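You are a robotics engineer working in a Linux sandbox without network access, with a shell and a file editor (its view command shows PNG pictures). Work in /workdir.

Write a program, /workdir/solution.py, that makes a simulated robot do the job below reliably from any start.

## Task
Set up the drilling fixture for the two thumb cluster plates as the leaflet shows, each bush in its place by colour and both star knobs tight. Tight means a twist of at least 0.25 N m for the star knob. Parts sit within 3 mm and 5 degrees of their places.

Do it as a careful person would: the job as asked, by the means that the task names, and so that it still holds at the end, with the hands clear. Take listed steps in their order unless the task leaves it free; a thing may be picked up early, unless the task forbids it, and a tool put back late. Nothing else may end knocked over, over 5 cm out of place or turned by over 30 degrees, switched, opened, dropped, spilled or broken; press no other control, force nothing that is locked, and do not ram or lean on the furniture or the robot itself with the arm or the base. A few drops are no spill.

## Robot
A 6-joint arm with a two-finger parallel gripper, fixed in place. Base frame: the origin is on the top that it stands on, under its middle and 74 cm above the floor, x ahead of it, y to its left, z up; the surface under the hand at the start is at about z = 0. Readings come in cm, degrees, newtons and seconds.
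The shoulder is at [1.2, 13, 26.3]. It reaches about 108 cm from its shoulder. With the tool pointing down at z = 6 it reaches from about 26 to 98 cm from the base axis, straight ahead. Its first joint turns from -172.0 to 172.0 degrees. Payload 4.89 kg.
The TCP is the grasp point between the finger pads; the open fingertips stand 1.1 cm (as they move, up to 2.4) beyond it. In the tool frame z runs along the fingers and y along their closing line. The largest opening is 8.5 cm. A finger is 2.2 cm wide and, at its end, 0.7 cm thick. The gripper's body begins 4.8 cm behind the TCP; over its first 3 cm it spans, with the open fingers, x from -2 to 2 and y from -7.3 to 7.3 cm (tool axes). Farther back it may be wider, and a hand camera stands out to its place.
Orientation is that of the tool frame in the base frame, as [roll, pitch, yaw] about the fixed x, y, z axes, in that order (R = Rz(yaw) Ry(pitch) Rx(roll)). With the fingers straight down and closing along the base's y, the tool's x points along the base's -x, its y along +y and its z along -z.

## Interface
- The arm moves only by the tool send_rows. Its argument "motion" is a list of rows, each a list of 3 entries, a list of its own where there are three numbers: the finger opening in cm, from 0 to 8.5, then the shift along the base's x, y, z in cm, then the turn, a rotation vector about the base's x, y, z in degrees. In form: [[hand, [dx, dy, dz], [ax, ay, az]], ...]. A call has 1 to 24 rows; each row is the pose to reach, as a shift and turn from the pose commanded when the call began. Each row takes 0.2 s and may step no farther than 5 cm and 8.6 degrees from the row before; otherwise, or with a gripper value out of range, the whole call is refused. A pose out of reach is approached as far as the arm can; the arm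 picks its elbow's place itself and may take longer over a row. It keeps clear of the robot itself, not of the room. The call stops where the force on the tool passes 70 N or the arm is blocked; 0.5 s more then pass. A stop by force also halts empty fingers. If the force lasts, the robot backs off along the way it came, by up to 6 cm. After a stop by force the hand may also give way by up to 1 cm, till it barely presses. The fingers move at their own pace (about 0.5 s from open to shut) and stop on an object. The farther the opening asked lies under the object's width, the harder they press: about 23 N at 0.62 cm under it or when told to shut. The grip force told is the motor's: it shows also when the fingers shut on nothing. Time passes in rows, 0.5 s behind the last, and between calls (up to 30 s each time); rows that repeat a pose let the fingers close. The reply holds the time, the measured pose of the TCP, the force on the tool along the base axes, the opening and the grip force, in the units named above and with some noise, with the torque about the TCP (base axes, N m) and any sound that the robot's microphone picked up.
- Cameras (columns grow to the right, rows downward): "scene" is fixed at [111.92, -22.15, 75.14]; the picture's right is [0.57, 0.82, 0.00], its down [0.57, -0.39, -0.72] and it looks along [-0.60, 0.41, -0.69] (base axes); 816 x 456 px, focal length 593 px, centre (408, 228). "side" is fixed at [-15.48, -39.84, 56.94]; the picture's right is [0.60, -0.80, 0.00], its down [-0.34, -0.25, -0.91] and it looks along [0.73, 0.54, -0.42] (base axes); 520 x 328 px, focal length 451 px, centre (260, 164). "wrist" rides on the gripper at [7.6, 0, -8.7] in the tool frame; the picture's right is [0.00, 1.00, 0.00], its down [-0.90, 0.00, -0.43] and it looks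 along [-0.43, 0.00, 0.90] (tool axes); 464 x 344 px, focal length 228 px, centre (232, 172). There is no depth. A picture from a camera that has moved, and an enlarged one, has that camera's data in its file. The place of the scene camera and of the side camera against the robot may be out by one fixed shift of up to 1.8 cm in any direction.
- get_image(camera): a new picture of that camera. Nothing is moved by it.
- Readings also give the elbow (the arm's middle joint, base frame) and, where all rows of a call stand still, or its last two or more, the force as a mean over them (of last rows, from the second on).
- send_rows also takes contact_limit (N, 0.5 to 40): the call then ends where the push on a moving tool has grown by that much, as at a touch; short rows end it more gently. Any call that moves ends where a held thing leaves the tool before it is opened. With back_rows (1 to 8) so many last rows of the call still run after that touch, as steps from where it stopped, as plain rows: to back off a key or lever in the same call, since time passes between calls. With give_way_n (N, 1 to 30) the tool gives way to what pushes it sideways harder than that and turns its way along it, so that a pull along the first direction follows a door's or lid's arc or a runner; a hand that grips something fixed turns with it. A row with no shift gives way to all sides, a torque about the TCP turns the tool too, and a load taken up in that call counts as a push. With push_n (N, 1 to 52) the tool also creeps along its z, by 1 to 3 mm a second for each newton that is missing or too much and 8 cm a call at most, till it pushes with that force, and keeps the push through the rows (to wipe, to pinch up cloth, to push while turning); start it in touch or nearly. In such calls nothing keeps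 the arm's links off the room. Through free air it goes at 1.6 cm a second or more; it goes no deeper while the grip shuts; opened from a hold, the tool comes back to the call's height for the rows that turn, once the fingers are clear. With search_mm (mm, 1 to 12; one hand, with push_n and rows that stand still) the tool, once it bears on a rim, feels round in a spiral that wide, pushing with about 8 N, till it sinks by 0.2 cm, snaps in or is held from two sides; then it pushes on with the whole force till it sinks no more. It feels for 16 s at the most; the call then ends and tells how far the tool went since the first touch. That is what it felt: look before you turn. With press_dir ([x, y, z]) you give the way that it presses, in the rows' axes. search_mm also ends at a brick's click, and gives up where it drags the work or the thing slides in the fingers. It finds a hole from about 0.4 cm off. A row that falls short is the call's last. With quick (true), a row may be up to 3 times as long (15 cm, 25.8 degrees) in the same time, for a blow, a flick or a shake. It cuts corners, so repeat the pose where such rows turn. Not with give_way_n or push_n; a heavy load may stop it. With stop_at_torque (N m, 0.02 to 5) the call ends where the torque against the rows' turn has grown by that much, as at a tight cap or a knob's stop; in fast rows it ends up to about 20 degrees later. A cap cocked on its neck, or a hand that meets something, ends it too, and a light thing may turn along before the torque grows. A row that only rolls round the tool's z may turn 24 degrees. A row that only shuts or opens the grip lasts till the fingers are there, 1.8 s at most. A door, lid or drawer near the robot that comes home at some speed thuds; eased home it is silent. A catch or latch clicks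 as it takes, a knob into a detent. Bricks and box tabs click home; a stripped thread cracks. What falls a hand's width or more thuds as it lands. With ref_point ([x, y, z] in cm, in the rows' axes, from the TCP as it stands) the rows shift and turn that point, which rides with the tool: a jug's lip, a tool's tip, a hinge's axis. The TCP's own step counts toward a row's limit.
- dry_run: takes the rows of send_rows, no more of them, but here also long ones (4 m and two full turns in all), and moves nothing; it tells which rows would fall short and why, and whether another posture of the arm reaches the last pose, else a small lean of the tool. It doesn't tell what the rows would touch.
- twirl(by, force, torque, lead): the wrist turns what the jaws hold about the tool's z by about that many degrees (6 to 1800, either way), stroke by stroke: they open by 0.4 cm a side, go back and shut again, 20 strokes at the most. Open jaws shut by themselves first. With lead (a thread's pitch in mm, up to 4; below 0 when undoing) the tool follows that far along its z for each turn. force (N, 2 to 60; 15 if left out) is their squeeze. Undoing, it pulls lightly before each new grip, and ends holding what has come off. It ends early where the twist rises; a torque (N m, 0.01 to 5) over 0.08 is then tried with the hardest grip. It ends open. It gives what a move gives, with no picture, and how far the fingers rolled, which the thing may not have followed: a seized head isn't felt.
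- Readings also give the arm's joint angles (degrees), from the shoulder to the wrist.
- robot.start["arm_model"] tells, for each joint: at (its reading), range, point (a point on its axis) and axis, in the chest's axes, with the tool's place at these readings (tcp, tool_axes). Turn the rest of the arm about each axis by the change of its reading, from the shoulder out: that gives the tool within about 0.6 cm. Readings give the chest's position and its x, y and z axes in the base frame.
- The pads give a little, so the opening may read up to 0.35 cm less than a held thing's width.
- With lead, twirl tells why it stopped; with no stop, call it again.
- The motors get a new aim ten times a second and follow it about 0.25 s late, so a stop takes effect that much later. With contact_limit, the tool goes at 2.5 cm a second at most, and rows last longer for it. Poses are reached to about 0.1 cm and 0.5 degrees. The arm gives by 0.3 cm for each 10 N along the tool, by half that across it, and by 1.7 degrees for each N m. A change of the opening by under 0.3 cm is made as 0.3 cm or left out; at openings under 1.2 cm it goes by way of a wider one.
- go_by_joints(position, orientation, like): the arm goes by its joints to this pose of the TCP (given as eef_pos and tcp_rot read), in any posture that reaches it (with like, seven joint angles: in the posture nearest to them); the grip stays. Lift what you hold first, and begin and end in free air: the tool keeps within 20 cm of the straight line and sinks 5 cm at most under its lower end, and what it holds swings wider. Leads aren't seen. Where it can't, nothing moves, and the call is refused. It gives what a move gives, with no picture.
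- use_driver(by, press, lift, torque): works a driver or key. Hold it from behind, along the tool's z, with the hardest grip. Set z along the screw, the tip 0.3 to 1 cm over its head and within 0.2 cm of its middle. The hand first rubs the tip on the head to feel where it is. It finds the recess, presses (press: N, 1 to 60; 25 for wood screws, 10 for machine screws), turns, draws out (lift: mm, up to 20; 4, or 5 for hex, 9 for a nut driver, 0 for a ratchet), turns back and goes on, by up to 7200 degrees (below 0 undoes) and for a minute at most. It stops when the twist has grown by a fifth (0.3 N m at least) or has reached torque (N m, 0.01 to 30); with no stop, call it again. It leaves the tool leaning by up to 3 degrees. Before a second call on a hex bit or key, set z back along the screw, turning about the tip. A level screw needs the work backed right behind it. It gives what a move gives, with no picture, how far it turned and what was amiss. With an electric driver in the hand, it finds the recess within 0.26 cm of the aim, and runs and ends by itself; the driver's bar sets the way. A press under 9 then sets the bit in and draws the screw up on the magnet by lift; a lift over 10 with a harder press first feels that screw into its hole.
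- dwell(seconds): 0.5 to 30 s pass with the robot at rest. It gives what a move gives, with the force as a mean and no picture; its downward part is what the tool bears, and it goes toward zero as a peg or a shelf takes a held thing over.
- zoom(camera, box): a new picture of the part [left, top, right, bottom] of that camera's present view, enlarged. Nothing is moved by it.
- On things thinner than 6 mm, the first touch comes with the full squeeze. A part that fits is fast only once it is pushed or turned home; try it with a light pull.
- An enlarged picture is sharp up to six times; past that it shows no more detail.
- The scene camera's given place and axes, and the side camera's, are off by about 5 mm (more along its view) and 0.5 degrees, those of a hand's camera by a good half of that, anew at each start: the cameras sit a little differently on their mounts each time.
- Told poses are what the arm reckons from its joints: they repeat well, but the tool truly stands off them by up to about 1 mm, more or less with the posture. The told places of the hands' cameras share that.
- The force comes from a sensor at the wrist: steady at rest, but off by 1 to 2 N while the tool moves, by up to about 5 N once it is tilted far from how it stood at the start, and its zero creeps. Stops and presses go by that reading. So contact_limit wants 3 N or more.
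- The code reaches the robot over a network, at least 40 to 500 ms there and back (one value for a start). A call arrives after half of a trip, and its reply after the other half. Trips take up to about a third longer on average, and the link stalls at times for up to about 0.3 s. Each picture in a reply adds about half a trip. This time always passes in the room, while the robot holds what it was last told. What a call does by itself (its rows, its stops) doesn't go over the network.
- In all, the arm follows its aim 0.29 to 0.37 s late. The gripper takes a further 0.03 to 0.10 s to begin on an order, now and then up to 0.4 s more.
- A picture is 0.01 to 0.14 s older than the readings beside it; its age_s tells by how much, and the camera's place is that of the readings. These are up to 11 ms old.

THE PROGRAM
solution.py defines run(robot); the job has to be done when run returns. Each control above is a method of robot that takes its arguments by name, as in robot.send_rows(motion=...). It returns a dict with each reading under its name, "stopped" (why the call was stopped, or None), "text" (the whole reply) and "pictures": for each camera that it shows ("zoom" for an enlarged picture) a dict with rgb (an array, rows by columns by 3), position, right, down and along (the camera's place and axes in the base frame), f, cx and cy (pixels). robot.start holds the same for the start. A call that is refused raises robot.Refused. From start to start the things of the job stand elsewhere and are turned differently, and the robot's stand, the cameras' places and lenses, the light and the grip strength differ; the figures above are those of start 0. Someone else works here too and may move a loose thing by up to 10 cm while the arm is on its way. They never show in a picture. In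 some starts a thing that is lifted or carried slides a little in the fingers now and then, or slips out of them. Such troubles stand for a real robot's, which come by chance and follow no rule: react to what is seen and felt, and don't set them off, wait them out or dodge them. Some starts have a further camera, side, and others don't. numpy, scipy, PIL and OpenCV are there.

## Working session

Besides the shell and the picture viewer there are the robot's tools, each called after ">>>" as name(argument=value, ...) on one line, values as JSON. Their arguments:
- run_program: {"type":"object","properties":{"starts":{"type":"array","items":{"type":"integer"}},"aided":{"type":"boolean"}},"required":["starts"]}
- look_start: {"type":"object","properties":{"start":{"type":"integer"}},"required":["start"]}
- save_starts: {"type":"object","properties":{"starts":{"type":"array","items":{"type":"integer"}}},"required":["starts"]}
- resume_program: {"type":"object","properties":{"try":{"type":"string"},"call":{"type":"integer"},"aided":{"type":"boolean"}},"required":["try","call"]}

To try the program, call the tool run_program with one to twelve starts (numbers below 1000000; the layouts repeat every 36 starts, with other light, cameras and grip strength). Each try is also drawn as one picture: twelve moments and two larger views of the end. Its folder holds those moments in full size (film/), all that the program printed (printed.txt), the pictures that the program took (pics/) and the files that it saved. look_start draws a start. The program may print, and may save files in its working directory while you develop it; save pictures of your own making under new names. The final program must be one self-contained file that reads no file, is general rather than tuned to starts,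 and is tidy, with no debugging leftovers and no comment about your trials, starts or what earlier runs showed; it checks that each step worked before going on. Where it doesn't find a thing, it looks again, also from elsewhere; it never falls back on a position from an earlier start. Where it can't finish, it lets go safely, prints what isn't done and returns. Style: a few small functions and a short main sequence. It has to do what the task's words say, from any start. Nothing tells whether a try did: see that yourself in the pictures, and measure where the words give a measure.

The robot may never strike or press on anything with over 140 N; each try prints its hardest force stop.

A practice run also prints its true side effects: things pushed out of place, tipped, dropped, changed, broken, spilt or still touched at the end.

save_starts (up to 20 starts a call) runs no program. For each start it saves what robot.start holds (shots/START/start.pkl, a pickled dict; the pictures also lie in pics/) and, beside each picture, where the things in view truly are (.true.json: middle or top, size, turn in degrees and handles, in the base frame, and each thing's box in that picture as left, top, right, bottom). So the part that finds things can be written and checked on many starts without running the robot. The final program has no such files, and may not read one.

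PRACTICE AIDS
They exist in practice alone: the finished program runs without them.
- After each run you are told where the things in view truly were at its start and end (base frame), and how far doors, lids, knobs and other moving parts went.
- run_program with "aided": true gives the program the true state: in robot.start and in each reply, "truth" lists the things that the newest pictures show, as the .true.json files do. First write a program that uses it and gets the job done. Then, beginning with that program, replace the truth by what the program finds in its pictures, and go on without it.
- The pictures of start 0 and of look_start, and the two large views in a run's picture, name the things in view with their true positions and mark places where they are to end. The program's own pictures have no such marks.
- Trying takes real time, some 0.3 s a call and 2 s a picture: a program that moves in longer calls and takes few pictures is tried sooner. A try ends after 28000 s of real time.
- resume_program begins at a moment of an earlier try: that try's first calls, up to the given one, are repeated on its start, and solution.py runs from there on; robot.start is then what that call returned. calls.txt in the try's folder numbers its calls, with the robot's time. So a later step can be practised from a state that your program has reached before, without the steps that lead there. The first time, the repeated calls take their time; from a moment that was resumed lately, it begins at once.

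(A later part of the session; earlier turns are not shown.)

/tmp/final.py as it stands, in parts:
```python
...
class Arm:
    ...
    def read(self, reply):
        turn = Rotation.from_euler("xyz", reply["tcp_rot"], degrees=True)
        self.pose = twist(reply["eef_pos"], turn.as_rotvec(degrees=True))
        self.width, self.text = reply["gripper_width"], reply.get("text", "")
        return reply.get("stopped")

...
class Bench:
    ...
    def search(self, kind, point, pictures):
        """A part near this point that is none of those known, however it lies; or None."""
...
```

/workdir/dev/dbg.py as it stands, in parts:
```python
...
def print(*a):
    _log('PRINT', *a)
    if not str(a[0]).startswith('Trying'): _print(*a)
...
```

```bash
cd /workdir; ls runs | tail -20; cat dev/dbg.py; cat dev/drop.py; grep -n "lower missing\|seat\|is_seen\|Trying\|STEP\|step" runs/042_start13/log.txt | head -150
```

```text
036_start34
038_start64
038_start70
038_start71
038_start80
038_start86
038_start89
038_start90
038_start96
039_start64
040_start64
041_start64
042_start1
042_start10
042_start13
042_start15
042_start20
042_start25
042_start28
042_start3


# ================================================================ DEV ONLY
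import pickle as _pk, time as _tm, traceback as _tb
np.set_printoptions(precision=2, suppress=True, linewidth=200)
_T0 = _tm.time(); _L = []; _T = []; _F = []; _S = {}
def _log(*a):
    _L.append("%6.1f c%-4d " % (_S.get('t', 0), _S.get('n', 0)) + " ".join(str(x) for x in a))
def _fx(p):
    b = _S.get('bench')
    return (inv(b.fixture) @ p)[:3, 3] if b else p[:3, 3]
class _Robot:
    def __init__(s, r): s._r = r; s.start = r.start; s.Refused = r.Refused
    def __getattr__(s, name):
        f = getattr(s._r, name)
        def g(**k):
            if _tm.time() - _T0 > _S.get('wall', 4200) or _S.get('t', 0) > _S.get('sim', 2400): raise RuntimeError('dev guard')
            rep = f(**k); _S['n'] = _S.get('n', 0) + 1
            if 'time_s' in rep: _S['t'] = rep['time_s']
            if 'truth' in rep and name == 'zoom': _S['truth'] = rep['truth']; _T.append((_S['n'], rep['truth']))
            extra = {a: b for a, b in k.items() if a not in ('motion', 'camera', 'box')}
            if name == 'dry_run':
                if 'fall short' in rep['text']: _S['dry'] = _S.get('dry', 0) + 1; _S['drytext'] = rep['text']; _S.get('verbose') and _log('    DRY', rep['text'][:600].replace('\n', ' '), np.round([[*m[1], *m[2]] for m in k['motion']], 0).tolist())
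            elif name != 'zoom' and (rep.get('stopped') or name != 'send_rows' or 'search_mm' in k or 'push_n' in k or 'out of reach' in rep['text'] or 'sound' in rep['text'] or 'heard' in rep['text']):
                t = rep['text']; _log('   ', name, extra, '|', t[t.find('chest axes') + 64:][:230].replace('\n', ' '), _fx(frame(*rep['eef_pos'])), np.array(rep['wrist_force']), 'w', rep['gripper_width'], [(a, b) for a, b in rep.items() if 'sound' in a or 'hear' in a])
            return rep
        return g
def _wrap(name, after):
    f = globals()[name]
    def g(*a, **k):
        t = _tm.process_time()
        r = f(*a, **k); after(r, a, _tm.process_time() - t); return r
    globals()[name] = g
import sys as _sys
def _fit(r, a, dt):
    who = _sys._getframe(2).f_code.co_name
    if who == '<genexpr>': who = _sys._getframe(3).f_code.co_name
    if who in ('identify', '<listcomp>', 'find_rack', 'refine'): return
    d = r[0] @ inv(a[1]); m = apply(a[1], a[0].middle)
    _log('    fit', who, a[0].name, 'share %.2f' % r[1], 'd', apply(d, m) - m, 'rot', turn_of(d))
    _F.append(dict(who=who, n=_S['n'], kind=a[0].name, guess=a[1], pose=r[0], share=r[1],
                   pics=[dict(jpg=cv2.imencode('.png', p.rgb.astype(np.uint8))[1], focal=p.focal, centre=p.centre, told=p.told, camera=p.camera, opening=p.opening) for p in a[2][:1]]))
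_wrap('fit', _fit)
_wrap('plan', lambda r, a, dt: _log('  plan', a[2].kind.name, _fx(a[2].pose), 'tilt %.0f' % tilt_of(a[2].pose), 'to', _fx(a[3][0]), '%.0f' % tilt_of(a[3][0]), 'cpu %.1f dry %d' % (dt, _S.pop('dry', 0)), None if r is None else 'slant %.0f/%.0f tool %s take %.1f/%.2f leave %.1f/%.2f' % (tilt_of(r[0].tool @ DOWN), tilt_of(r[1].tool @ DOWN), (inv(r[0].pose) @ r[0].tool)[:3, 3], r[0].cost, r[0].opening, r[1].cost, r[1].opening)))
_wrap('go_to', lambda r, a, dt: (not r or dt > 3) and _log('    go_to', r, _fx(a[2]), 'cpu %.1f' % dt, _S.get('drytext', '')[:150]))
_wrap('shove', lambda r, a, dt: _log('  shove', a[2].kind.name, r, 'cpu %.1f' % dt))
_H = []
def _pic(p): return dict(jpg=cv2.imencode('.png', p.rgb.astype(np.uint8))[1], focal=p.focal, centre=p.centre, told=p.told, camera=p.camera, opening=p.opening)
_search = Bench.search
def _srch(b, kind, point, pictures):
    t = _tm.process_time(); r = _search(b, kind, point, pictures)
    tr = [x for x in _S.get('truth', []) if x['name'].split()[-1] == kind.name.split()[-1]]
    _log('  HUNT', kind.name, 'at', _fx(frame(*point)), 'cpu %.0f' % (_tm.process_time() - t), None if r is None else ('mid', r.middle, 'fx', _fx(frame(*r.middle)), 'tilt %.0f share %.2f' % (tilt_of(r.pose), r.share)), 'truth', [(x['centre'], x['tilt']) for x in tr])
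    _H.append(dict(n=_S['n'], kind=kind.name, point=point, pics=[_pic(p) for p in pictures], colour=b.camera.bench, fixture=b.fixture, easel=b.easel, rack=b.rack, slots=list(b.slots),
                   loose=[(p.kind.name, p.pose) for p in b.loose], fitted=[(p.kind.name, p.pose) for p in b.fitted], truth=tr, found=r and r.pose))
    return r
Bench.search = _srch
_wrap('lower', lambda r, a, dt: _log('    lower missing %.2f' % r, 'w %.2f' % a[0].width))
_wrap('look_near', lambda r, a, dt: _log('  near', [(p.kind.name, _fx(p.pose).round(1).tolist(), round(float(p.share), 2)) for p in r]))
_wrap('take_stock', lambda r, a, dt: (_S.update(bench=a[0]), _log('stock', len(a[0].loose), [(p.kind.name, _fx(p.pose).round(1).tolist()) for p in a[0].loose], 'easel', _fx(a[0].easel))))
_wrap('calibrate', lambda r, a, dt: _log('cal', a[1].fixture[:3, 3], bearing(a[1].fixture[:, 0]).round(2), a[1].camera.error[:3, 3], turn_of(a[1].camera.error)))
_wrap('do_step', lambda r, a, dt: _log('DONE', a[2].name))
_print = print
def print(*a):
    _log('PRINT', *a)
    if not str(a[0]).startswith('Trying'): _print(*a)
_run = run
def run(robot):
    try:
        _run(_Robot(robot))
    except Exception:
        _log(_tb.format_exc()); _print(_tb.format_exc()[-900:])
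    finally:
        open('log.txt', 'w').write("\n".join(_L) + "\n")
        b = _S.get('bench')
        _pk.dump(dict(truth=_T, fits=_F, hunts=_H, fixture=b.fixture if b else None), open('fits.pkl', 'wb'))
        import resource
        _print('t=%.0f retries=%d hunts=%d rss=%dMB' % (_S.get('t', 0), sum('Trying' in l for l in _L), len(_H), resource.getrusage(resource.RUSAGE_SELF).ru_maxrss / 1024))

# forced drops, for testing the recovery
import time as _t2
_R = np.random.default_rng(int(_t2.time() * 1000) % 100000)
_lift = lift
def lift(arm):
    _S['drops'] = _S.get('drops', 0)
    _S['doom'] = int(_R.integers(6, 26)) if _R.random() < (0.7 if _S['drops'] < 1 else 0.2) else None
    _lift(arm)
_send = Arm.send
def _snd(arm, rows, **o):
    d = _S.get('doom')
    if arm.load is None or d is None or o: return _send(arm, rows, **o)
    if d >= len(rows):
        _S['doom'] = d - len(rows); return _send(arm, rows)
    _S['doom'] = None; _S['drops'] += 1
    m = arm.motion(rows[:d + 1] + rows[d:d + 1] * 6)
    for r in m[max(0, d - 1):d + 3]: r[0] = min(8.5, arm.load.take.width + 1.5)
    arm.read(arm.robot.send_rows(motion=m))
    _log('  DROP', arm.load.kind.name, _fx(arm.pose @ arm.load.pose))
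    return 'the held thing left the tool'
Arm.send = _snd
_step = do_step
def do_step(arm, bench, kind, goal, entry):
    _S['drops'] = 0
    try: _step(arm, bench, kind, goal, entry)
    except Trouble as t: print('FAILED', t); bench.stray = None

def tighten(arm, goal):
    check_hold(arm); arm.read(arm.robot.twirl(by=400, force=20, torque=KNOB_TORQUE, lead=PITCH_MM))
27:  53.0 c46       lower missing 0.10 w 2.16
31:  66.9 c57       lower missing 0.07 w 1.00
32:  69.7 c60       fit is_seen_at locating pin share 0.77 d [-0.04  0.02  0.  ] rot [0.   0.   0.07]
40:  84.3 c72       lower missing -0.03 w 2.24
44:  96.1 c81   PRINT Trying again: a move was stopped (the held thing left the tool).
45:  99.3 c84       fit is_seen_at locating pin share 0.73 d [-0.02 -0.02  0.  ] rot [0.   0.   0.09]
50: 113.6 c96       lower missing 0.04 w 6.84
52: 122.0 c101  PRINT Trying again: a move was stopped (the held thing left the tool).
56: 158.3 c123      lower missing -0.02 w 6.84
60: 175.6 c133      lower missing 0.11 w 5.60
61: 178.4 c136      fit is_seen_at backing board share 0.86 d [-0.03 -0.05  0.  ] rot [0.   0.   0.04]
66: 192.9 c148      lower missing 0.02 w 6.80
68: 199.9 c153  PRINT Trying again: a move was stopped (the held thing left the tool).
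72: 240.5 c175      lower missing 0.01 w 6.84
75: 254.7 c185      lower missing 0.05 w 5.60
76: 257.5 c188      fit is_seen_at thumb cluster plate share 0.95 d [-0.06 -0.03  0.  ] rot [0.   0.   0.24]
81: 271.9 c200      lower missing 0.04 w 6.80
83: 279.9 c205  PRINT Trying again: a move was stopped (the held thing left the tool).
87: 318.4 c227      lower missing -0.03 w 6.80
90: 332.0 c237      lower missing -0.04 w 5.60
91: 334.8 c240      fit is_seen_at thumb cluster plate share 0.92 d [-0.03 -0.07  0.  ] rot [0.   0.   0.22]
96: 347.5 c252      lower missing -0.01 w 6.80
99: 360.2 c262      lower missing 0.09 w 5.60
100: 363.0 c265      fit is_seen_at drill template share 0.98 d [-0.05 -0.06  0.  ] rot [ 0.    0.   -0.46]
107: 379.2 c277      lower missing 0.02 w 3.16
111: 392.9 c288      lower missing 0.06 w 2.00
112: 395.7 c291      fit is_seen_at gold bush share 0.93 d [-0.04 -0.04  0.  ] rot [ 0.    0.   -0.04]
117: 410.3 c303      lower missing 0.01 w 3.16
121: 422.1 c312  PRINT Trying again: a move was stopped (the held thing left the tool).
122: 424.9 c315      fit is_seen_at gold bush share 0.92 d [-0.07 -0.09  0.  ] rot [0.   0.   0.01]
127: 438.4 c327      lower missing -0.04 w 3.20
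129: 446.4 c333  PRINT Trying again: a move was stopped (the held thing left the tool).
133: 476.6 c355      lower missing 0.02 w 3.12
137: 487.2 c364      lower missing 0.86 w 1.96
139: 508.3 c368      fit is_seen_at black bush share 0.93 d [-0.27  0.01  0.  ] rot [ 0.    0.   -0.06]
144: 522.5 c380      lower missing -0.07 w 3.20
146: 532.7 c386  PRINT Trying again: a move was stopped (the held thing left the tool).
147: 535.5 c389      fit is_seen_at black bush share 0.17 d [-0.08 -0.43  0.  ] rot [0.   0.   0.01]
155: 566.5 c410      lower missing 0.03 w 3.12
157: 568.9 c412  PRINT Trying again: a move was stopped (stopped in row 3: the held thing left the tool; the commanded pose is now the measured one).
165: 601.7 c433      lower missing 0.01 w 3.12
166: 613.5 c440      lower missing 0.30 w 1.96
171: 647.8 c463      lower missing -0.07 w 3.20
173: 658.6 c468      lower missing 0.11 w 1.96
177: 690.1 c490      lower missing 0.05 w 3.12
181: 701.5 c499      lower missing 1.00 w 2.00
183: 708.7 c503      fit is_seen_at black bush share 0.92 d [-0.24  0.06  0.  ] rot [ 0.    0.   -0.05]
188: 724.5 c515      lower missing 0.02 w 3.44
190: 733.2 c520  PRINT Trying again: a move was stopped (the held thing left the tool).
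191: 736.1 c523      fit is_seen_at clamp strap share 0.24 d [-0.04 -0.09  0.  ] rot [ 0.    0.   -0.31]
195: 771.8 c543      lower missing -0.01 w 3.44
199: 784.5 c553      lower missing 0.10 w 2.20
200: 787.3 c556      fit is_seen_at clamp strap share 0.78 d [-0.02 -0.03  0.  ] rot [0.   0.   0.04]
205: 803.3 c568      lower missing -0.06 w 3.44
209: 817.0 c578      lower missing 0.11 w 2.20
210: 819.8 c581      fit is_seen_at clamp strap share 0.90 d [-0.02 -0.11  0.  ] rot [ 0.    0.   -0.07]
216: 834.1 c593      lower missing -0.03 w 3.44
219: 841.3 c598  PRINT Trying again: a move was stopped (the held thing left the tool).
232: 902.1 c625      lower missing 0.06 w 3.44
234: 912.3 c631  PRINT Trying again: a move was stopped (the held thing left the tool).
235: 915.1 c634      fit is_seen_at clamp washer share 0.52 d [ 0.33 -0.37  0.  ] rot [ 0.    0.   -0.02]
239: 941.7 c654      lower missing 0.07 w 3.44
242: 952.4 c663      lower missing -0.05 w 2.24
243: 955.2 c666      fit is_seen_at clamp washer share 0.70 d [-0.05  0.02  0.  ] rot [ 0.    0.   -0.09]
248: 966.8 c676  PRINT Trying again: the clamp washer is no longer where it was.
252: 978.9 c688  PRINT Trying again: the clamp washer is no longer where it was.
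256: 990.4 c700  PRINT Trying again: the clamp washer is no longer where it was.
260:1002.1 c712  PRINT Trying again: the clamp washer is no longer where it was.
264:1013.6 c724  PRINT Trying again: the clamp washer is no longer where it was.
268:1024.8 c736  PRINT Trying again: the clamp washer is no longer where it was.
272:1036.7 c748  PRINT Trying again: the clamp washer is no longer where it was.
276:1048.0 c760  PRINT Trying again: the clamp washer is no longer where it was.
280:1059.7 c772  PRINT Trying again: the clamp washer is no longer where it was.
284:1071.5 c784  PRINT Trying again: the clamp washer is no longer where it was.
290:1087.7 c798      lower missing 0.03 w 5.24
294:1101.2 c808      lower missing 0.76 w 3.92
303:1153.1 c827      lower missing -0.08 w 5.20
305:1162.3 c832  PRINT Trying again: a move was stopped (the held thing left the tool).
310:1195.0 c854      lower missing -0.06 w 5.20
313:1205.2 c860  PRINT Trying again: a move was stopped (the held thing left the tool).
317:1234.5 c882      lower missing -0.07 w 5.20
321:1247.3 c892      lower missing 0.79 w 3.92
```

```bash
cd /workdir; cat dev/p4_see.py; cat dev/c40.py
```

```text
# ---------------------------------------------------------------- finding parts in pictures

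def silhouette(kind, yaw, scale):
    """A filter that weighs a part's top face against a band around it."""
    half = int((kind.radius + 1.0) * scale)
    face, whole = np.zeros((2, 2 * half + 1, 2 * half + 1), np.uint8)

    def draw(image, outline, value):
        cells = outline @ frame(yaw=yaw)[:2, :2].T * scale + half
        cv2.fillPoly(image, [np.round(cells * 16).astype(np.int32)], value, shift=4)
    draw(whole, kind.outline, 1)
    draw(face, kind.outline, 1)
    for hole in kind.holes:
        draw(face, hole, 0)
    distance = cv2.distanceTransform(1 - whole, cv2.DIST_L2, 5) / scale
    band = (distance > 0.15) & (distance < 0.8)
    face = cv2.erode(face, np.ones((2, 2), np.uint8))
    return (face / face.sum()).astype(np.float32), (band / band.sum()).astype(np.float32)


def sightings(view, kind, least=0.45):
    """Places in a top view that look like this part, as (score, pose), the best first."""
    mask = view.classes[kind.colour]
    period = {0: 1, 1: 180, 2: 180, 6: 60}[kind.order]
    yaws = np.arange(0, period, 4 if kind.radius > 5 else 10)
    best, best_yaw = np.zeros_like(mask), np.zeros_like(mask)
    for yaw in yaws:
        face, band = silhouette(kind, yaw, view.scale)
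        score = cv2.filter2D(mask, -1, face - band, borderType=cv2.BORDER_CONSTANT)
        best_yaw[score > best] = yaw
        best = np.maximum(best, score)
    found = []
    while best.max() > least and len(found) < 12:
        row, column = np.unravel_index(best.argmax(), best.shape)
        pose = view.pose @ frame(yaw=best_yaw[row, column])
        pose[:3, 3] = view.points([column, row])
        found.append((float(best.max()), pose, view.pictures[max(view.source[row, column], 0)]))
        cv2.circle(best, (int(column), int(row)), int((kind.half[1] + 0.9) * view.scale), 0, -1)
    return found


def finger_boxes(opening):
    """Boxes (low corner, high corner) round the finger on the tool's +y side, and the palm."""
    y, tip = opening / 2, tip_reach(opening)
    return np.array([[(-1.1, y, tip - 3.8), (1.1, y + 0.7, tip)],
                     [(-0.8, y + 0.7, tip - 3.8), (0.8, y + 1.35, tip - 0.7)],
                     [(-1.5, y, tip - 6.2), (1.5, y + 3.1, tip - 3.5)],
                     [(-1.95, 0, -9.0), (1.95, 6.3 + opening / 8.5, tip - 6.2)]])


def behind_fingers(picture, points):
    eye, points = apply(inv(picture.tool), picture.eye), apply(inv(picture.tool), points)
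    points[:, 1] = abs(points[:, 1])
    boxes = finger_boxes(picture.opening)[:3] + np.array([-0.15, 0.15])[:, None]
    along = (boxes[None] - eye) / (points - eye + 1e-9)[:, None, None]
    enter, leave = along.min(2).max(2), along.max(2).min(2)
    return ((enter < leave) & (enter < 1) & (leave > 0)).any(1)


def visible_edges(kind, pose, picture):
    """Points on the part's edges that this picture shows, with the edges' directions there."""
    eye = apply(inv(pose), picture.eye)
    points, tangents = [], []

    def add(outline, z, shown=slice(None)):
        along = unit(np.roll(outline, -1, 0) - np.roll(outline, 1, 0))
        points.append(np.c_[outline, np.full(len(outline), z)][shown])
        tangents.append(np.c_[along, np.zeros(len(along))][shown])
    for outline, bottom, top in kind.solids:
        along = np.roll(outline, -1, 0) - np.roll(outline, 1, 0)
        facing = (unit(along[:, ::-1] * [1, -1]) * (eye[:2] - outline)).sum(1)
        wall = facing / length(eye) * (top - bottom) > 0.12
        if kind is not PIN or top == kind.height:
            add(outline, top, (facing > 0) | (eye[2] > top))
        add(outline, bottom, wall | (eye[2] < bottom))
        if kind.order == 0 and wall.any():
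            aside = np.degrees(np.arccos(min(1.0, outline[0, 0] / length(eye[:2]))))
            for side, z in product((-aside, aside), np.arange(bottom + 0.1, top, 0.15)):
                points.append([apply(frame(yaw=bearing(eye) + side), [outline[0, 0], 0, z])])
                tangents.append([[0, 0, 1.0]])
    for outline, z in kind.marks:
        add(outline, z, np.full(len(outline), eye[2] > z))
    points, tangents = np.vstack(points), np.vstack(tangents)
    shown = ~behind_fingers(picture, apply(pose, points))
    rays = points[:, None] + unit(eye - points)[:, None] * np.arange(0.1, 4, 0.12)[:, None]
    for outline, bottom, top in kind.solids if len(kind.solids) > 1 else []:
        within = length(rays[..., :2]) < length(outline).min() - 0.03
        shown &= ~(within & (rays[..., 2] > bottom) & (rays[..., 2] < top)).any(1)
    return points[shown], tangents[shown]


def across(picture, points, tangents):
    """The directions in the picture that are square to these edges."""
    along = unit(picture.pixels(points + 0.01 * tangents) - picture.pixels(points))
    return along[:, ::-1] * [1, -1]


def best_shift(kind, pose, pictures, span):
    """The level shift, up to span, that lays most of the part's edges on the pictures' edges."""
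    grid = np.linspace(-span, span, 17)
    shifts = np.array(list(product(grid, grid, [0])))
    votes = np.zeros(len(shifts))
    for picture in pictures:
        points, tangents = visible_edges(kind, pose, picture)
        if len(points):
            points = apply(pose, points)
            pixels = picture.pixels(points + shifts[:, None])
            width = max(1.0, span / 8 * picture.focal / length(points - picture.eye).mean())
            side = width * across(picture, points, tangents @ pose[:3, :3].T)
            left, right = (sample(picture.smooth, pixels + s) for s in (side, -side))
            contrast = length(left - right)
            votes += (contrast / (contrast + 6 * picture.grain)).sum(1)
    return shifts[np.argmax(votes * (1 - 0.02 * length(shifts) / span))]


def nearest_edges(picture, points, tangents, span):
    """For each point: the picture's edge beside it, its normal and its weight (nan: unseen)."""
    pixels, normals = picture.pixels(points), across(picture, points, tangents)
    reach = max(2.5, span * picture.focal / length(points - picture.eye).mean())
    steps = np.arange(-np.ceil(reach) - 1, np.ceil(reach) + 1.1, 0.5)
    lines = pixels[:, None] + steps[:, None] * normals[:, None]
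    profile = np.stack([map_coordinates(picture.smooth[..., c], lines.T[::-1], order=1).T
                        for c in range(3)], -1)
    slope, steps = length(profile[:, 2:] - profile[:, :-2]), steps[1:-1]
    peak = (slope[:, 1:-1] >= slope[:, :-2]) & (slope[:, 1:-1] > slope[:, 2:])
    merit = peak * np.sqrt(slope[:, 1:-1]) * np.exp(-0.7 * (steps[1:-1] / reach) ** 2)
    row, at = np.arange(len(points)), merit.argmax(1) + 1
    before, strength, after = slope[row, at - 1], slope[row, at], slope[row, at + 1]
    offset = steps[at] + 0.25 * (before - after) / np.minimum(before - 2 * strength + after, -1e-6)
    weight = np.clip((strength - picture.grain) / (2 * picture.grain), 0, 1) * peak[row, at - 1]
    weight[~picture.inside(pixels, 3)] = np.nan
    return pixels + offset[:, None] * normals, normals, weight


LYING = (1, 1, 0, 0, 0, 10)             # how freely a fit may shift (cm) and turn (degrees)
FREE = (0.5, 0.5, 0.5, 6, 6, 6)


def fit(kind, pose, pictures, freedom=LYING, span=0.4, mount_freedom=(0,) * 6):
    """Moves a part, about its middle and along the base's axes, till its edges lie on those in
    the pictures. Returns its pose and the share of its edges that were found there."""
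    if span > 0.25:
        pose = frame(*best_shift(kind, pose, pictures, span)) @ pose
    centre = frame(*apply(pose, kind.middle))
    mount = inv(pictures[0].told) @ pictures[0].camera
    spread = np.r_[freedom, mount_freedom].astype(float)
    free = np.flatnonzero(spread)

    def settle(x):
        change = np.zeros(12)
        change[free] = x * spread[free]
        for picture in pictures if any(mount_freedom) else []:
            picture.correct(mount @ twist(change[6:9], change[9:]))
        return centre @ twist(change[:3], change[3:6]) @ inv(centre) @ pose

    def misses(x, seen):
        moved = settle(x)
        return np.concatenate([((p.pixels(apply(moved, points)) - edges) * normals).sum(1)
                               for p, points, edges, normals, _ in seen])
    x, share = np.zeros(len(free)), 0.0
    for span in np.geomspace(max(0.12, span / 2), 0.04, 6):
        moved, seen = settle(x), []
        for p in pictures:
            points, tangents = visible_edges(kind, moved, p)
            if len(points):
                seen.append((p, points, *nearest_edges(
                    p, apply(moved, points), tangents @ moved[:3, :3].T, span)))
        weights = np.concatenate([s[4] for s in seen] + [[]])
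        if np.isfinite(weights).sum() < 12:
            return pose, 0.0
        pixel = length(centre[:3, 3] - pictures[0].eye) / pictures[0].focal
        miss = misses(x, seen)
        slopes = np.array([misses(x + 1e-3 * e, seen) - miss for e in np.eye(len(x))]).T / 1e-3
        step = np.zeros(len(x))
        for soft in np.array([0.8, 0.5, 0.3, 0.3]) * max(span / pixel, 2.0):
            w = np.nan_to_num(weights) / (1 + ((miss + slopes @ step) / soft) ** 2) ** 2
            w *= (pixel / 0.05) ** 2 / max(1.0, len(w) / 100)
            step = -np.linalg.solve(slopes.T @ (w[:, None] * slopes) + 0.05 * np.eye(len(x)),
                                    slopes.T @ (w * miss) + 0.05 * x)
        x = x + step
        share = np.nanmean(weights * (abs(miss + slopes @ step) < max(1.0, 0.035 / pixel)))
    return settle(x), share


class Evidence:
    """What a picture has to say for a kind of part: edges by their direction, and colour."""

    def __init__(self, picture, kind, bench):
        self.picture, self.kind, self.known_maps = picture, kind, {}
        dx, dy = (cv2.Sobel(picture.smooth, -1, *order) / 8 for order in ((1, 0), (0, 1)))
        angles = np.arange(8) * np.pi / 8
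        slopes = np.array([length(dx * np.cos(a) + dy * np.sin(a)) for a in angles])
        slopes = np.maximum(0, slopes - np.roll(slopes, 4, 0)).astype(np.float32)
        self.edges = slopes / (slopes + 2 * picture.grain)
        self.colour = colour_classes(cv2.GaussianBlur(picture.rgb, (0, 0), 1), bench)[kind.colour]

    def maps(self, slack):
        """The edges, widened by so many pixels, with the colour as the last map."""
        if slack not in self.known_maps:
            disc = cv2.getStructuringElement(cv2.MORPH_ELLIPSE, (2 * slack + 1,) * 2)
            maps = [cv2.GaussianBlur(cv2.dilate(e, disc), (0, 0), slack / 2) for e in self.edges]
            maps = np.array(maps + [self.colour], np.float32)
            self.known_maps[slack] = np.pad(maps, ((0, 0), (1, 1), (1, 1)), constant_values=0.15)
        return self.known_maps[slack]

    def votes(self, pose, moves, slack):
        """How well the part would fit the picture after each of these moves from a pose."""
        picture, maps = self.picture, self.maps(slack)
        points, tangents = visible_edges(self.kind, pose, picture)
        if len(points) < 12:
            return np.zeros(len(moves))
        some = np.linspace(0, len(points) - 1, 70).astype(int)
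        points = apply(pose, np.vstack([points[some], self.kind.core]))
        normals = across(picture, points[:70], tangents[some] @ pose[:3, :3].T)
        directions = np.round(bearing(normals.T) / 22.5).astype(int) % 8
        layers = np.r_[directions, [8] * len(self.kind.core)]
        seen = (picture.to_camera @ moves)[:, :3] @ np.c_[points, np.ones(len(points))].T
        x, y, z = np.moveaxis(seen, 1, 0)
        columns, rows = (np.clip(v / z * picture.focal + centre + 1.5, 0, size - 1).astype(int)
                         for v, centre, size in zip((x, y), picture.centre, maps.shape[:0:-1]))
        found = maps[layers, rows, columns]
        return found[:, :70].mean(1) + 0.25 * found[:, 70:].mean(1)


def moves_about(point, changes):
    """For each row of shift and turn about a point, the matrix that makes it."""
    moves = np.tile(np.eye(4), (len(changes), 1, 1))
    moves[:, :3, :3] = Rotation.from_rotvec(changes[:, 3:], degrees=True).as_matrix()
    moves[:, :3, 3] = point + changes[:, :3] - moves[:, :3, :3] @ point
    return moves


def rough_poses(kind, rests, evidence, supports, count=12):
    """The likeliest poses of a part that rests, in one of these ways, on one of these points."""
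    origin, found = supports.mean(0), []
    moves = moves_about(origin, np.c_[supports - origin, np.zeros_like(supports)])
    for rest in rests:
        period = 360 if rest[0] % 180 else 360 // (kind.order or 360)
        for yaw in range(0, period, 6 if kind.radius > 5 else 12):
            pose = stance(kind, origin, origin[2], yaw, rest)
            votes = sum(e.votes(pose, moves, 5 if kind.radius > 5 else 2) for e in evidence)
            found += [(votes[i], moves[i] @ pose) for i in np.argsort(-votes)[:20]]
    poses = []
    for _, pose in sorted(found, key=lambda item: -item[0]):
        if len(poses) < count and not any(is_alike(kind, pose, other) for other in poses):
            poses.append(pose)
    return poses


def is_alike(kind, a, b):
    turn = length(turn_of(inv(a) @ b)) if kind.order == 1 else tilt_of(inv(a) @ b)
    shift = length(apply(a, kind.middle) - apply(b, kind.middle))
    return shift < 0.5 + kind.radius / 4 and turn < 22


def refine(kind, pose, evidence, may_tilt):
    """Improves a rough pose by ever narrower random trials, and then by a fit to the edges."""
    random, long = np.random.default_rng(0), kind.radius > 5
    spread = np.array([0.25, 0.25, 0.4, 14 * may_tilt, 14 * may_tilt, 8])
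    spread *= np.repeat([1 + 1.5 * long, 1 - long / 3], 3)
    for slack in (5, 5, 5, 4, 4, 3, 3, 2, 2, 1) if long else (3, 3, 2, 2, 2, 1, 1):
        changes, middle = random.normal(0, spread, (500, 6)), apply(pose, kind.middle)
        votes = sum(e.votes(pose, moves_about(middle, changes), slack) for e in evidence)
        best = changes[np.argsort(-votes)[:20]]
        pose = moves_about(middle, best.mean(0)[None])[0] @ pose
        spread = 0.3 * spread + 0.7 * best.std(0)
    freedom = (0.3, 0.3, 0.3, 5 * may_tilt, 5 * may_tilt, 5)
    pose, share = fit(kind, pose, [e.picture for e in evidence], freedom, 0.2)
    foot = min(pose[2, 3], apply(pose, kind.hull)[:, 2].min())
    pose = raised(pose, -foot) if foot < 0.15 else pose         # it rests on the bench
    votes = np.mean([e.votes(pose, np.eye(4)[None], 1) for e in evidence])
    return Part(kind, pose, share), share / 2 + votes - 0.05 * may_tilt
from c21 import *
def load(run,i=-1):
    D=pickle.load(open(f'/workdir/runs/{run}/fits.pkl','rb')); H=D['hunts'][i]; K={k.name:k for k in KINDS}
    B=Bench(None,H['fixture']); B.easel,B.rack,B.slots=H['easel'],H['rack'],H['slots']
    B.loose=[Part(K[n],p) for n,p in H['loose']]; B.fitted=[Part(K[n],p) for n,p in H['fitted']]
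    B.map=type('M',(),dict(classes={'bench':BM},scale=3,points=lambda s,c:apply(B.fixture,np.c_[(c-np.array([134.5,113.5]))/3,0*c[:,0]])))()
    return B
if __name__=='__main__':
    B=load('040_start64',1); T=B.fixture
    part=[p for p in B.loose if p.kind is PLATE][0]; pts=B.obstacles(without=part)
    print([(p.kind.name,apply(inv(T),p.pose[:3,3]).round(1).tolist()) for p in B.loose],B.slots)
    for g in grasps(PLATE):
        if g.style[1]==0 and g.style[0][0]==0:
            a=Access(part.pose,g,near(pts,part.pose,11),0)
            if a.cost<99: print(g.style,round(g.cost,1),round(a.cost,1),a.opening,g.drop,g.tool[2,3]-tip_reach(5.6))
    print(sorted({(round(g.tool[2,3]-tip_reach(5.6),3),round(g.hold,2)) for g in grasps(PLATE) if g.style[1:]==(0,0)}))
```

```bash
cd /workdir; sed -n 100,186p runs/042_start13/log.txt | cut -c1-420; echo ------; grep -n "search_mm" runs/042_start*/log.txt | grep -v "push_n': 8" | cut -c1-400
```

```text
 363.0 c265      fit is_seen_at drill template share 0.98 d [-0.05 -0.06  0.  ] rot [ 0.    0.   -0.46]
 363.0 c265  DONE drill template
 367.3 c270      fit standing_pins locating pin share 0.33 d [-0.24  0.15  0.  ] rot [0. 0. 0.]
 367.3 c270      fit standing_pins locating pin share 0.38 d [0.09 0.03 0.  ] rot [0. 0. 0.]
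 367.3 c270    near [('star knob', [27.0, 8.3, -0.0], 0.95), ('gold bush', [24.0, -3.2, 0.6], 0.93), ('gold bush', [28.3, -15.4, -0.0], 0.93), ('black bush', [21.7, -14.1, 0.0], 0.82), ('black bush', [27.8, 13.9, 1.0], 0.62), ('clamp washer', [28.0, 1.2, 2.0], 0.97), ('clamp washer', [32.0, 1.2, 2.0], 0.96)]
 367.3 c271    plan gold bush [24.  -3.2  0.6] tilt 0 to [-3.6 -1.3  3.4] 0 cpu 2.7 dry 0 slant 0/0 tool [0.  0.  3.6] take 0.0/3.15 leave 0.1/3.15
 375.8 c275      fit take_hold gold bush share 0.98 d [0.01 0.03 0.  ] rot [0. 0. 0.]
 379.2 c277      lower missing 0.02 w 3.16
 388.3 c285      fit look_in_hand gold bush share 0.90 d [0.   0.04 0.  ] rot [-0. -0.  0.]
 388.3 c285      fit look_in_hand gold bush share 0.89 d [-0.07  0.12  0.12] rot [0.61 1.58 0.01]
 392.9 c288      send_rows {'contact_limit': 8} | stopped in row 7: the force on the tool changed by as much as was asked; the commanded pose now lies on the row's line, as far along as the tool got [-3.5  -1.35  6.99] [-0.4 -0.5  0.9] w 2.0 []
 392.9 c288      lower missing 0.06 w 2.00
 395.7 c291      fit is_seen_at gold bush share 0.93 d [-0.04 -0.04  0.  ] rot [ 0.    0.   -0.04]
 395.7 c291  DONE gold bush
 400.4 c296    near [('gold bush', [28.3, -15.4, 0.0], 0.99), ('black bush', [21.7, -14.1, -0.0], 0.94), ('black bush', [40.4, -8.6, 1.0], 0.95), ('clamp washer', [32.0, 1.2, 2.0], 0.78), ('clamp washer', [28.0, 1.2, 2.0], 0.66)]
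 400.4 c297    plan gold bush [ 28.26 -15.36   0.  ] tilt 0 to [3.  1.3 3.4] 0 cpu 1.9 dry 0 slant 0/0 tool [-0.   0.   3.6] take 0.0/3.15 leave 0.0/3.15
 406.9 c301      fit take_hold gold bush share 0.99 d [-0.02  0.01  0.  ] rot [ 0.  0. -0.]
 410.3 c303      lower missing 0.01 w 3.16
 418.5 c310      fit look_in_hand gold bush share 0.94 d [ 0.06  0.05 -0.  ] rot [-0.  0.  0.]
 418.5 c310      fit look_in_hand gold bush share 0.98 d [-0.    0.11  0.09] rot [1.36 1.23 0.  ]
 422.1 c312    DROP gold bush [2.91 1.27 4.76]
 422.1 c312  PRINT Trying again: a move was stopped (the held thing left the tool).
 424.9 c315      fit is_seen_at gold bush share 0.92 d [-0.07 -0.09  0.  ] rot [0.   0.   0.01]
 424.9 c315  DONE gold bush
 428.6 c320    near [('clamp strap', [10.0, -11.9, -0.0], 0.95), ('black bush', [4.6, -20.5, -0.0], 0.9)]
 428.6 c321    plan black bush [  4.63 -20.51  -0.  ] tilt 0 to [-1.4  1.3  3.4] 0 cpu 2.0 dry 0 slant 0/0 tool [0.  0.  3.6] take 0.0/3.15 leave 0.0/3.15
 435.0 c325      fit take_hold black bush share 0.93 d [0.01 0.04 0.  ] rot [ 0.  0. -0.]
 438.4 c327      lower missing -0.04 w 3.20
 446.4 c333    DROP black bush [  7.15 -17.08   5.51]
 446.4 c333  PRINT Trying again: a move was stopped (the held thing left the tool).
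 462.5 c348    HUNT black bush at [  7.14 -17.07   2.  ] cpu 3 ('mid', array([ 43.84, -31.93,   0.95]), 'fx', array([  8.58, -20.15,   0.95]), 'tilt 0 share 0.86') truth []
 462.5 c349    plan black bush [  8.58 -20.15  -0.  ] tilt 0 to [-1.4  1.3  3.4] 0 cpu 1.6 dry 0 slant 0/0 tool [0.  0.  3.6] take 0.0/3.15 leave 0.0/3.15
 473.1 c353      fit take_hold black bush share 0.84 d [-0.02  0.04  0.  ] rot [ 0.  0. -0.]
 476.6 c355      lower missing 0.02 w 3.12
 483.1 c361      fit look_in_hand black bush share 0.94 d [0.   0.04 0.  ] rot [0. 0. 0.]
 483.1 c361      fit look_in_hand black bush share 0.94 d [-0.04  0.04  0.02] rot [-0.1   2.26  0.  ]
 487.2 c364      send_rows {'contact_limit': 8} | stopped in row 5: the force on the tool changed by as much as was asked; the commanded pose now lies on the row's line, as far along as the tool got [-1.39  1.29  7.79] [-0.8 -0.1 -0.5] w 1.96 []
 487.2 c364      lower missing 0.86 w 1.96
 505.1 c365      send_rows {'push_n': 10, 'search_mm': 4, 'press_dir': [0, 0, -1]} |  1.0]] [-1.59  1.15  6.99] [-3.5 -1.3 11.6] w 1.92 []
 508.3 c368      fit is_seen_at black bush share 0.93 d [-0.27  0.01  0.  ] rot [ 0.    0.   -0.06]
 508.3 c368  DONE black bush
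 512.6 c373    near [('black bush', [21.7, -14.2, -0.0], 0.92), ('clamp washer', [28.0, 1.2, 2.0], 0.77)]
 512.6 c374    plan black bush [ 21.66 -14.16  -0.  ] tilt 0 to [ 0.8 -1.3  3.4] 0 cpu 2.3 dry 0 slant 0/0 tool [ 0.   -0.    3.48] take 0.0/3.15 leave 1.0/3.15
 519.1 c378      fit take_hold black bush share 0.96 d [-0.   -0.01  0.  ] rot [ 0.  0. -0.]
 522.5 c380      lower missing -0.07 w 3.20
 532.7 c386    DROP black bush [ 0.78 -1.28  5.47]
 532.7 c386  PRINT Trying again: a move was stopped (the held thing left the tool).
 535.5 c389      fit is_seen_at black bush share 0.17 d [-0.08 -0.43  0.  ] rot [0.   0.   0.01]
 549.3 c402    HUNT black bush at [ 0.78 -1.29  2.  ] cpu 4 ('mid', array([ 48.62, -17.96,   0.95]), 'fx', array([ 2.11, -6.88,  0.95]), 'tilt 180 share 0.80') truth []
 549.3 c402    plan black bush [ 2.11 -6.88  1.9 ] tilt 180 to [ 0.8 -1.3  3.4] 0 cpu 0.1 dry 0 None
 549.3 c402    plan black bush [ 2.11 -6.88  1.9 ] tilt 180 to [ -3.17 -16.17  -0.  ] 0 cpu 0.1 dry 0 None
 549.3 c402    plan black bush [ 2.11 -6.88  1.9 ] tilt 180 to [ -3.77 -16.76   0.45] 63 cpu 0.1 dry 0 None
 549.3 c402    plan black bush [ 2.11 -6.88  1.9 ] tilt 180 to [ -3.84 -16.84   0.97] 90 cpu 1.5 dry 0 None
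 549.3 c404    plan black bush [ 2.11 -6.88  1.9 ] tilt 180 to [ -3.84 -16.84   1.68] 90 cpu 1.6 dry 1 slant 48/42 tool [-1.47  0.   -0.76] take 1.7/3.15 leave 3.2/3.15
 563.1 c408      fit take_hold black bush share 0.67 d [ 0.06 -0.01 -0.  ] rot [ 0.  0. -0.]
 566.5 c410      lower missing 0.03 w 3.12
 568.9 c412      send_rows {} | stopped in row 3: the held thing left the tool; the commanded pose is now the measured one [ 2.67 -8.21  4.11] [-0.2  1.4  0. ] w 0.0 []
 568.9 c412  PRINT Trying again: a move was stopped (stopped in row 3: the held thing left the tool; the commanded pose is now the measured one).
 583.6 c426    HUNT black bush at [ 2.05 -6.73  2.  ] cpu 4 ('mid', array([ 48.99, -16.89,   0.95]), 'fx', array([ 1.61, -5.86,  0.95]), 'tilt 180 share 0.76') truth []
 583.6 c426    plan black bush [ 1.61 -5.86  1.9 ] tilt 180 to [ 0.8 -1.3  3.4] 0 cpu 0.1 dry 0 None
 583.6 c426    plan black bush [ 1.61 -5.86  1.9 ] tilt 180 to [ -3.17 -16.17  -0.  ] 0 cpu 0.1 dry 0 None
 583.6 c426    plan black bush [ 1.61 -5.86  1.9 ] tilt 180 to [ -3.77 -16.76   0.45] 63 cpu 0.1 dry 0 None
 583.6 c426    plan black bush [ 1.61 -5.86  1.9 ] tilt 180 to [ -3.84 -16.84   0.97] 90 cpu 1.5 dry 0 None
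 583.6 c427    plan black bush [ 1.61 -5.86  1.9 ] tilt 180 to [ -3.84 -16.84   1.68] 90 cpu 1.6 dry 0 slant 48/42 tool [-1.47  0.   -0.76] take 3.8/3.15 leave 3.2/3.15
 598.3 c431      fit take_hold black bush share 0.69 d [ 0.02 -0.07 -0.  ] rot [-0. -0.  0.]
 601.7 c433      lower missing 0.01 w 3.12
 613.5 c440      lower missing 0.30 w 1.96
 632.4 c455    HUNT black bush at [ -3.14 -16.14   2.  ] cpu 4 ('mid', array([ 38.43, -20.64,   0.97]), 'fx', array([ -3.23, -15.96,   0.97]), 'tilt 90 share 0.81') truth []
 632.4 c455    plan black bush [ -4.05 -15.49   0.97] tilt 90 to [ 0.8 -1.3  3.4] 0 cpu 0.9 dry 0 None
 632.4 c457    plan black bush [ -4.05 -15.49   0.97] tilt 90 to [ -3.17 -16.17  -0.  ] 0 cpu 0.6 dry 1 slant 42/48 tool [1.84 0.   2.62] take 3.7/3.15 leave 2.0/3.15
 644.1 c461      fit take_hold black bush share 0.94 d [-0.01  0.02 -0.  ] rot [ 0.  -0.  -0.3]
 647.8 c463      lower missing -0.07 w 3.20
 658.6 c468      send_rows {'contact_limit': 4} | stopped in row 9: the force on the tool changed by as much as was asked; the commanded pose now lies on the row's line, as far along as the tool got [ -1.47 -16.63   2.67] [ 0.3 -0.7  2. ] w 1.96 []
 658.6 c468      lower missing 0.11 w 1.96
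 675.2 c483    HUNT black bush at [ -3.18 -16.14   2.  ] cpu 3 ('mid', array([ 38.34, -20.88,   0.95]), 'fx', array([ -3.12, -16.2 ,   0.95]), 'tilt 0 share 0.86') truth []
 675.2 c484    plan black bush [ -3.12 -16.2   -0.  ] tilt 0 to [ 0.8 -1.3  3.4] 0 cpu 2.5 dry 0 slant 0/0 tool [0.   0.   3.48] take 0.0/3.15 leave 1.0/3.15
 686.6 c488      fit take_hold black bush share 0.98 d [-0.01  0.04  0.  ] rot [0. 0. 0.]
 690.1 c490      lower missing 0.05 w 3.12
 697.7 c496      fit look_in_hand black bush share 0.91 d [-0.05 -0.01 -0.  ] rot [ 0. -0.  0.]
 697.7 c496      fit look_in_hand black bush share 0.90 d [-0.    0.03 -0.07] rot [-1.6   1.09 -0.  ]
 701.5 c499      send_rows {'contact_limit': 8} | stopped in row 4: the force on the tool changed by as much as was asked; the commanded pose now lies on the row's line, as far along as the tool got [ 0.85 -1.29  7.83] [-0.6  0.5  1.3] w 2.0 []
 701.5 c499      lower missing 1.00 w 2.00
 705.9 c500      send_rows {'push_n': 10, 'search_mm': 4, 'press_dir': [0, 0, -1]} | stopped in row 3: it sank and bears again, or is held from two sides; the commanded pose is now the measured one [ 0.57 -1.36  6.92] [-0.6  0.   1.2] w 2.0 []
 708.7 c503      fit is_seen_at black bush share 0.92 d [-0.24  0.06  0.  ] rot [ 0.    0.   -0.05]
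 708.7 c503  DONE black bush
 713.8 c508    near [('clamp strap', [10.1, -11.9, -0.0], 0.94)]
 713.8 c509    plan clamp strap [ 10.07 -11.95  -0.  ] tilt 0 to [-9.8 -0.   4.3] 0 cpu 2.0 dry 0 slant 0/0 tool [0.   0.   2.62] take 0.2/3.40 leave 0.1/3.40
------
runs/042_start1/log.txt:253:1002.9 c707      send_rows {'push_n': 10, 'search_mm': 4, 'press_dir': [0, 0, -1]} | 0.0001, 1.0]] [-1.01  2.34  7.16] [ 7.8 -2.2  3.8] w 1.96 []
runs/042_start1/log.txt:270:1115.8 c769      send_rows {'push_n': 10, 'search_mm': 4, 'press_dir': [0, 0, -1]} | stopped in row 3: it sank and bears again, or is held from two sides; the commanded pose is now the measured one [-1.43  1.17  7.05] [ 0.5  0.  -0.2] w 1.96 []
runs/042_start10/log.txt:229:1059.1 c604      send_rows {'push_n': 10, 'search_mm': 4, 'press_dir': [0, 0, -1]} | stopped in row 3: it sank and bears again, or is held from two sides; the commanded pose is now the measured one [9.85 0.03 7.69] [-0.7 -1.2  1.9] w 2.2 []
runs/042_start13/log.txt:138: 505.1 c365      send_rows {'push_n': 10, 'search_mm': 4, 'press_dir': [0, 0, -1]} |  1.0]] [-1.59  1.15  6.99] [-3.5 -1.3 11.6] w 1.92 []
runs/042_start13/log.txt:182: 705.9 c500      send_rows {'push_n': 10, 'search_mm': 4, 'press_dir': [0, 0, -1]} | stopped in row 3: it sank and bears again, or is held from two sides; the commanded pose is now the measured one [ 0.57 -1.36  6.92] [-0.6  0.   1.2] w 2.0 []
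runs/042_start15/log.txt:211: 805.7 c598      send_rows {'push_n': 10, 'search_mm': 4, 'press_dir': [0, 0, -1]} | stopped in row 3: it sank and bears again, or is held from two sides; the commanded pose is now the measured one [-9.93  0.03  6.95] [-0.1 -0.3  2.1] w 2.19 []
runs/042_start25/log.txt:115: 522.7 c301      send_rows {'push_n': 10, 'search_mm': 4, 'press_dir': [0, 0, -1]} |  1.0]] [-3.87 -1.47  6.73] [ 9.6 -3.9  5.7] w 2.01 []
runs/042_start25/log.txt:128: 566.5 c327      send_rows {'push_n': 10, 'search_mm': 4, 'press_dir': [0, 0, -1]} | stopped in row 3: it sank and bears again, or is held from two sides; the commanded pose is now the measured one [2.94 1.23 7.  ] [-0.1  0.5  0.7] w 1.92 []
runs/042_start25/log.txt:139: 607.6 c352      send_rows {'push_n': 10, 'search_mm': 4, 'press_dir': [0, 0, -1]} | stopped in row 3: it sank and bears again, or is held from two sides; the commanded pose is now the measured one [-1.31  1.13  6.91] [0.1 0.1 0.9] w 1.92 []
runs/042_start28/log.txt:258:1555.9 c890      send_rows {'push_n': 10, 'search_mm': 4, 'press_dir': [0, 0, -1]} | stopped in row 3: it sank and bears again, or is held from two sides; the commanded pose is now the measured one [2.82 1.3  6.68] [-0.4 -1.2  1.9] w 1.91 []
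runs/042_start28/log.txt:289:1734.5 c994      send_rows {'push_n': 10, 'search_mm': 4, 'press_dir': [0, 0, -1]} | stopped in row 3: it sank and bears again, or is held from two sides; the commanded pose is now the measured one [-2.22  1.06  6.96] [-0.5 -0.9  1.4] w 1.91 []
runs/042_start28/log.txt:334:1985.5 c1125     send_rows {'push_n': 10, 'search_mm': 4, 'press_dir': [0, 0, -1]} | stopped in row 3: it sank and bears again, or is held from two sides; the commanded pose is now the measured one [-9.82  0.13  6.97] [ 0.2 -1.3  1.8] w 2.18 []
runs/042_start28/log.txt:387:2254.1 c1282     send_rows {'push_n': 10, 'search_mm': 4, 'press_dir': [0, 0, -1]} | 0.0001, 1.0]] [9.68 0.17 7.57] [ -2.5 -11.4  10.2] w 2.26 []
```

```bash
cd /workdir; cat > /tmp/st.py <<'E'
import re,glob,collections,numpy as np
# statistics: is_seen_at offsets, by kind, over recent normal runs
S=collections.defaultdict(list); M=collections.defaultdict(list)
for f in sorted(glob.glob('runs/03[0-9]_start*/log.txt')+glob.glob('runs/042_start*/log.txt')):
    L=open(f).read().splitlines()
    for i,l in enumerate(L):
        m=re.search(r'fit is_seen_at (.*) share ([\d.]+) d \[(.*?)\]',l)
        if m:
            d=np.array(m[3].split(),float); S[m[1]].append((np.hypot(*d[:2]),float(m[2]),f.split('/')[1]))
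for k,v in S.items():
    v=[x for x in v if x[1]>0.5]
    d=np.array([x[0] for x in v]); print(k,len(v),np.percentile(d,[50,90,99]).round(2),[(round(a,2),b,c) for a,b,c in sorted(v)[-6:]])
E
python3 /tmp/st.py
```

```text
locating pin 81 [0.03 0.05 0.07] [(np.float64(0.06), 0.79, '032_start60'), (np.float64(0.06), 0.79, '038_start89'), (np.float64(0.06), 0.83, '030_start24'), (np.float64(0.07), 0.77, '033_start78'), (np.float64(0.07), 0.87, '033_start76'), (np.float64(0.07), 0.75, '034_start0')]
backing board 36 [0.06 0.08 0.1 ] [(np.float64(0.07), 0.9, '033_start75'), (np.float64(0.08), 0.88, '032_start58'), (np.float64(0.08), 0.91, '042_start25'), (np.float64(0.08), 0.88, '038_start70'), (np.float64(0.09), 0.9, '032_start63'), (np.float64(0.1), 0.78, '032_start59')]
thumb cluster plate 69 [0.06 0.1  0.15] [(np.float64(0.1), 0.91, '038_start96'), (np.float64(0.1), 0.93, '032_start63'), (np.float64(0.11), 0.91, '033_start73'), (np.float64(0.11), 0.51, '038_start64'), (np.float64(0.15), 0.93, '042_start1'), (np.float64(0.15), 0.93, '030_start12')]
drill template 31 [0.07 0.09 0.15] [(np.float64(0.09), 0.95, '042_start20'), (np.float64(0.09), 0.95, '033_start73'), (np.float64(0.09), 0.95, '038_start90'), (np.float64(0.1), 0.97, '032_start61'), (np.float64(0.13), 0.54, '042_start28'), (np.float64(0.16), 0.96, '032_start63')]
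gold bush 62 [0.07 0.13 0.29] [(np.float64(0.14), 0.93, '042_start28'), (np.float64(0.16), 0.94, '042_start25'), (np.float64(0.19), 0.91, '032_start63'), (np.float64(0.26), 0.93, '042_start25'), (np.float64(0.29), 0.75, '032_start63'), (np.float64(0.31), 0.88, '042_start28')]
black bush 62 [0.07 0.2  0.31] [(np.float64(0.21), 0.88, '042_start1'), (np.float64(0.24), 0.92, '032_start63'), (np.float64(0.24), 0.94, '032_start63'), (np.float64(0.25), 0.92, '042_start13'), (np.float64(0.27), 0.93, '042_start13'), (np.float64(0.38), 0.83, '042_start28')]
clamp strap 62 [0.07 0.1  0.12] [(np.float64(0.1), 0.83, '032_start63'), (np.float64(0.1), 0.84, '042_start25'), (np.float64(0.11), 0.7, '032_start63'), (np.float64(0.11), 0.73, '042_start15'), (np.float64(0.11), 0.9, '042_start13'), (np.float64(0.12), 0.77, '032_start61')]
clamp washer 61 [0.04 0.08 0.27] [(np.float64(0.09), 0.76, '032_start61'), (np.float64(0.09), 0.66, '033_start72'), (np.float64(0.09), 0.68, '032_start60'), (np.float64(0.11), 0.74, '032_start57'), (np.float64(0.11), 0.75, '033_start78'), (np.float64(0.5), 0.52, '042_start13')]
```

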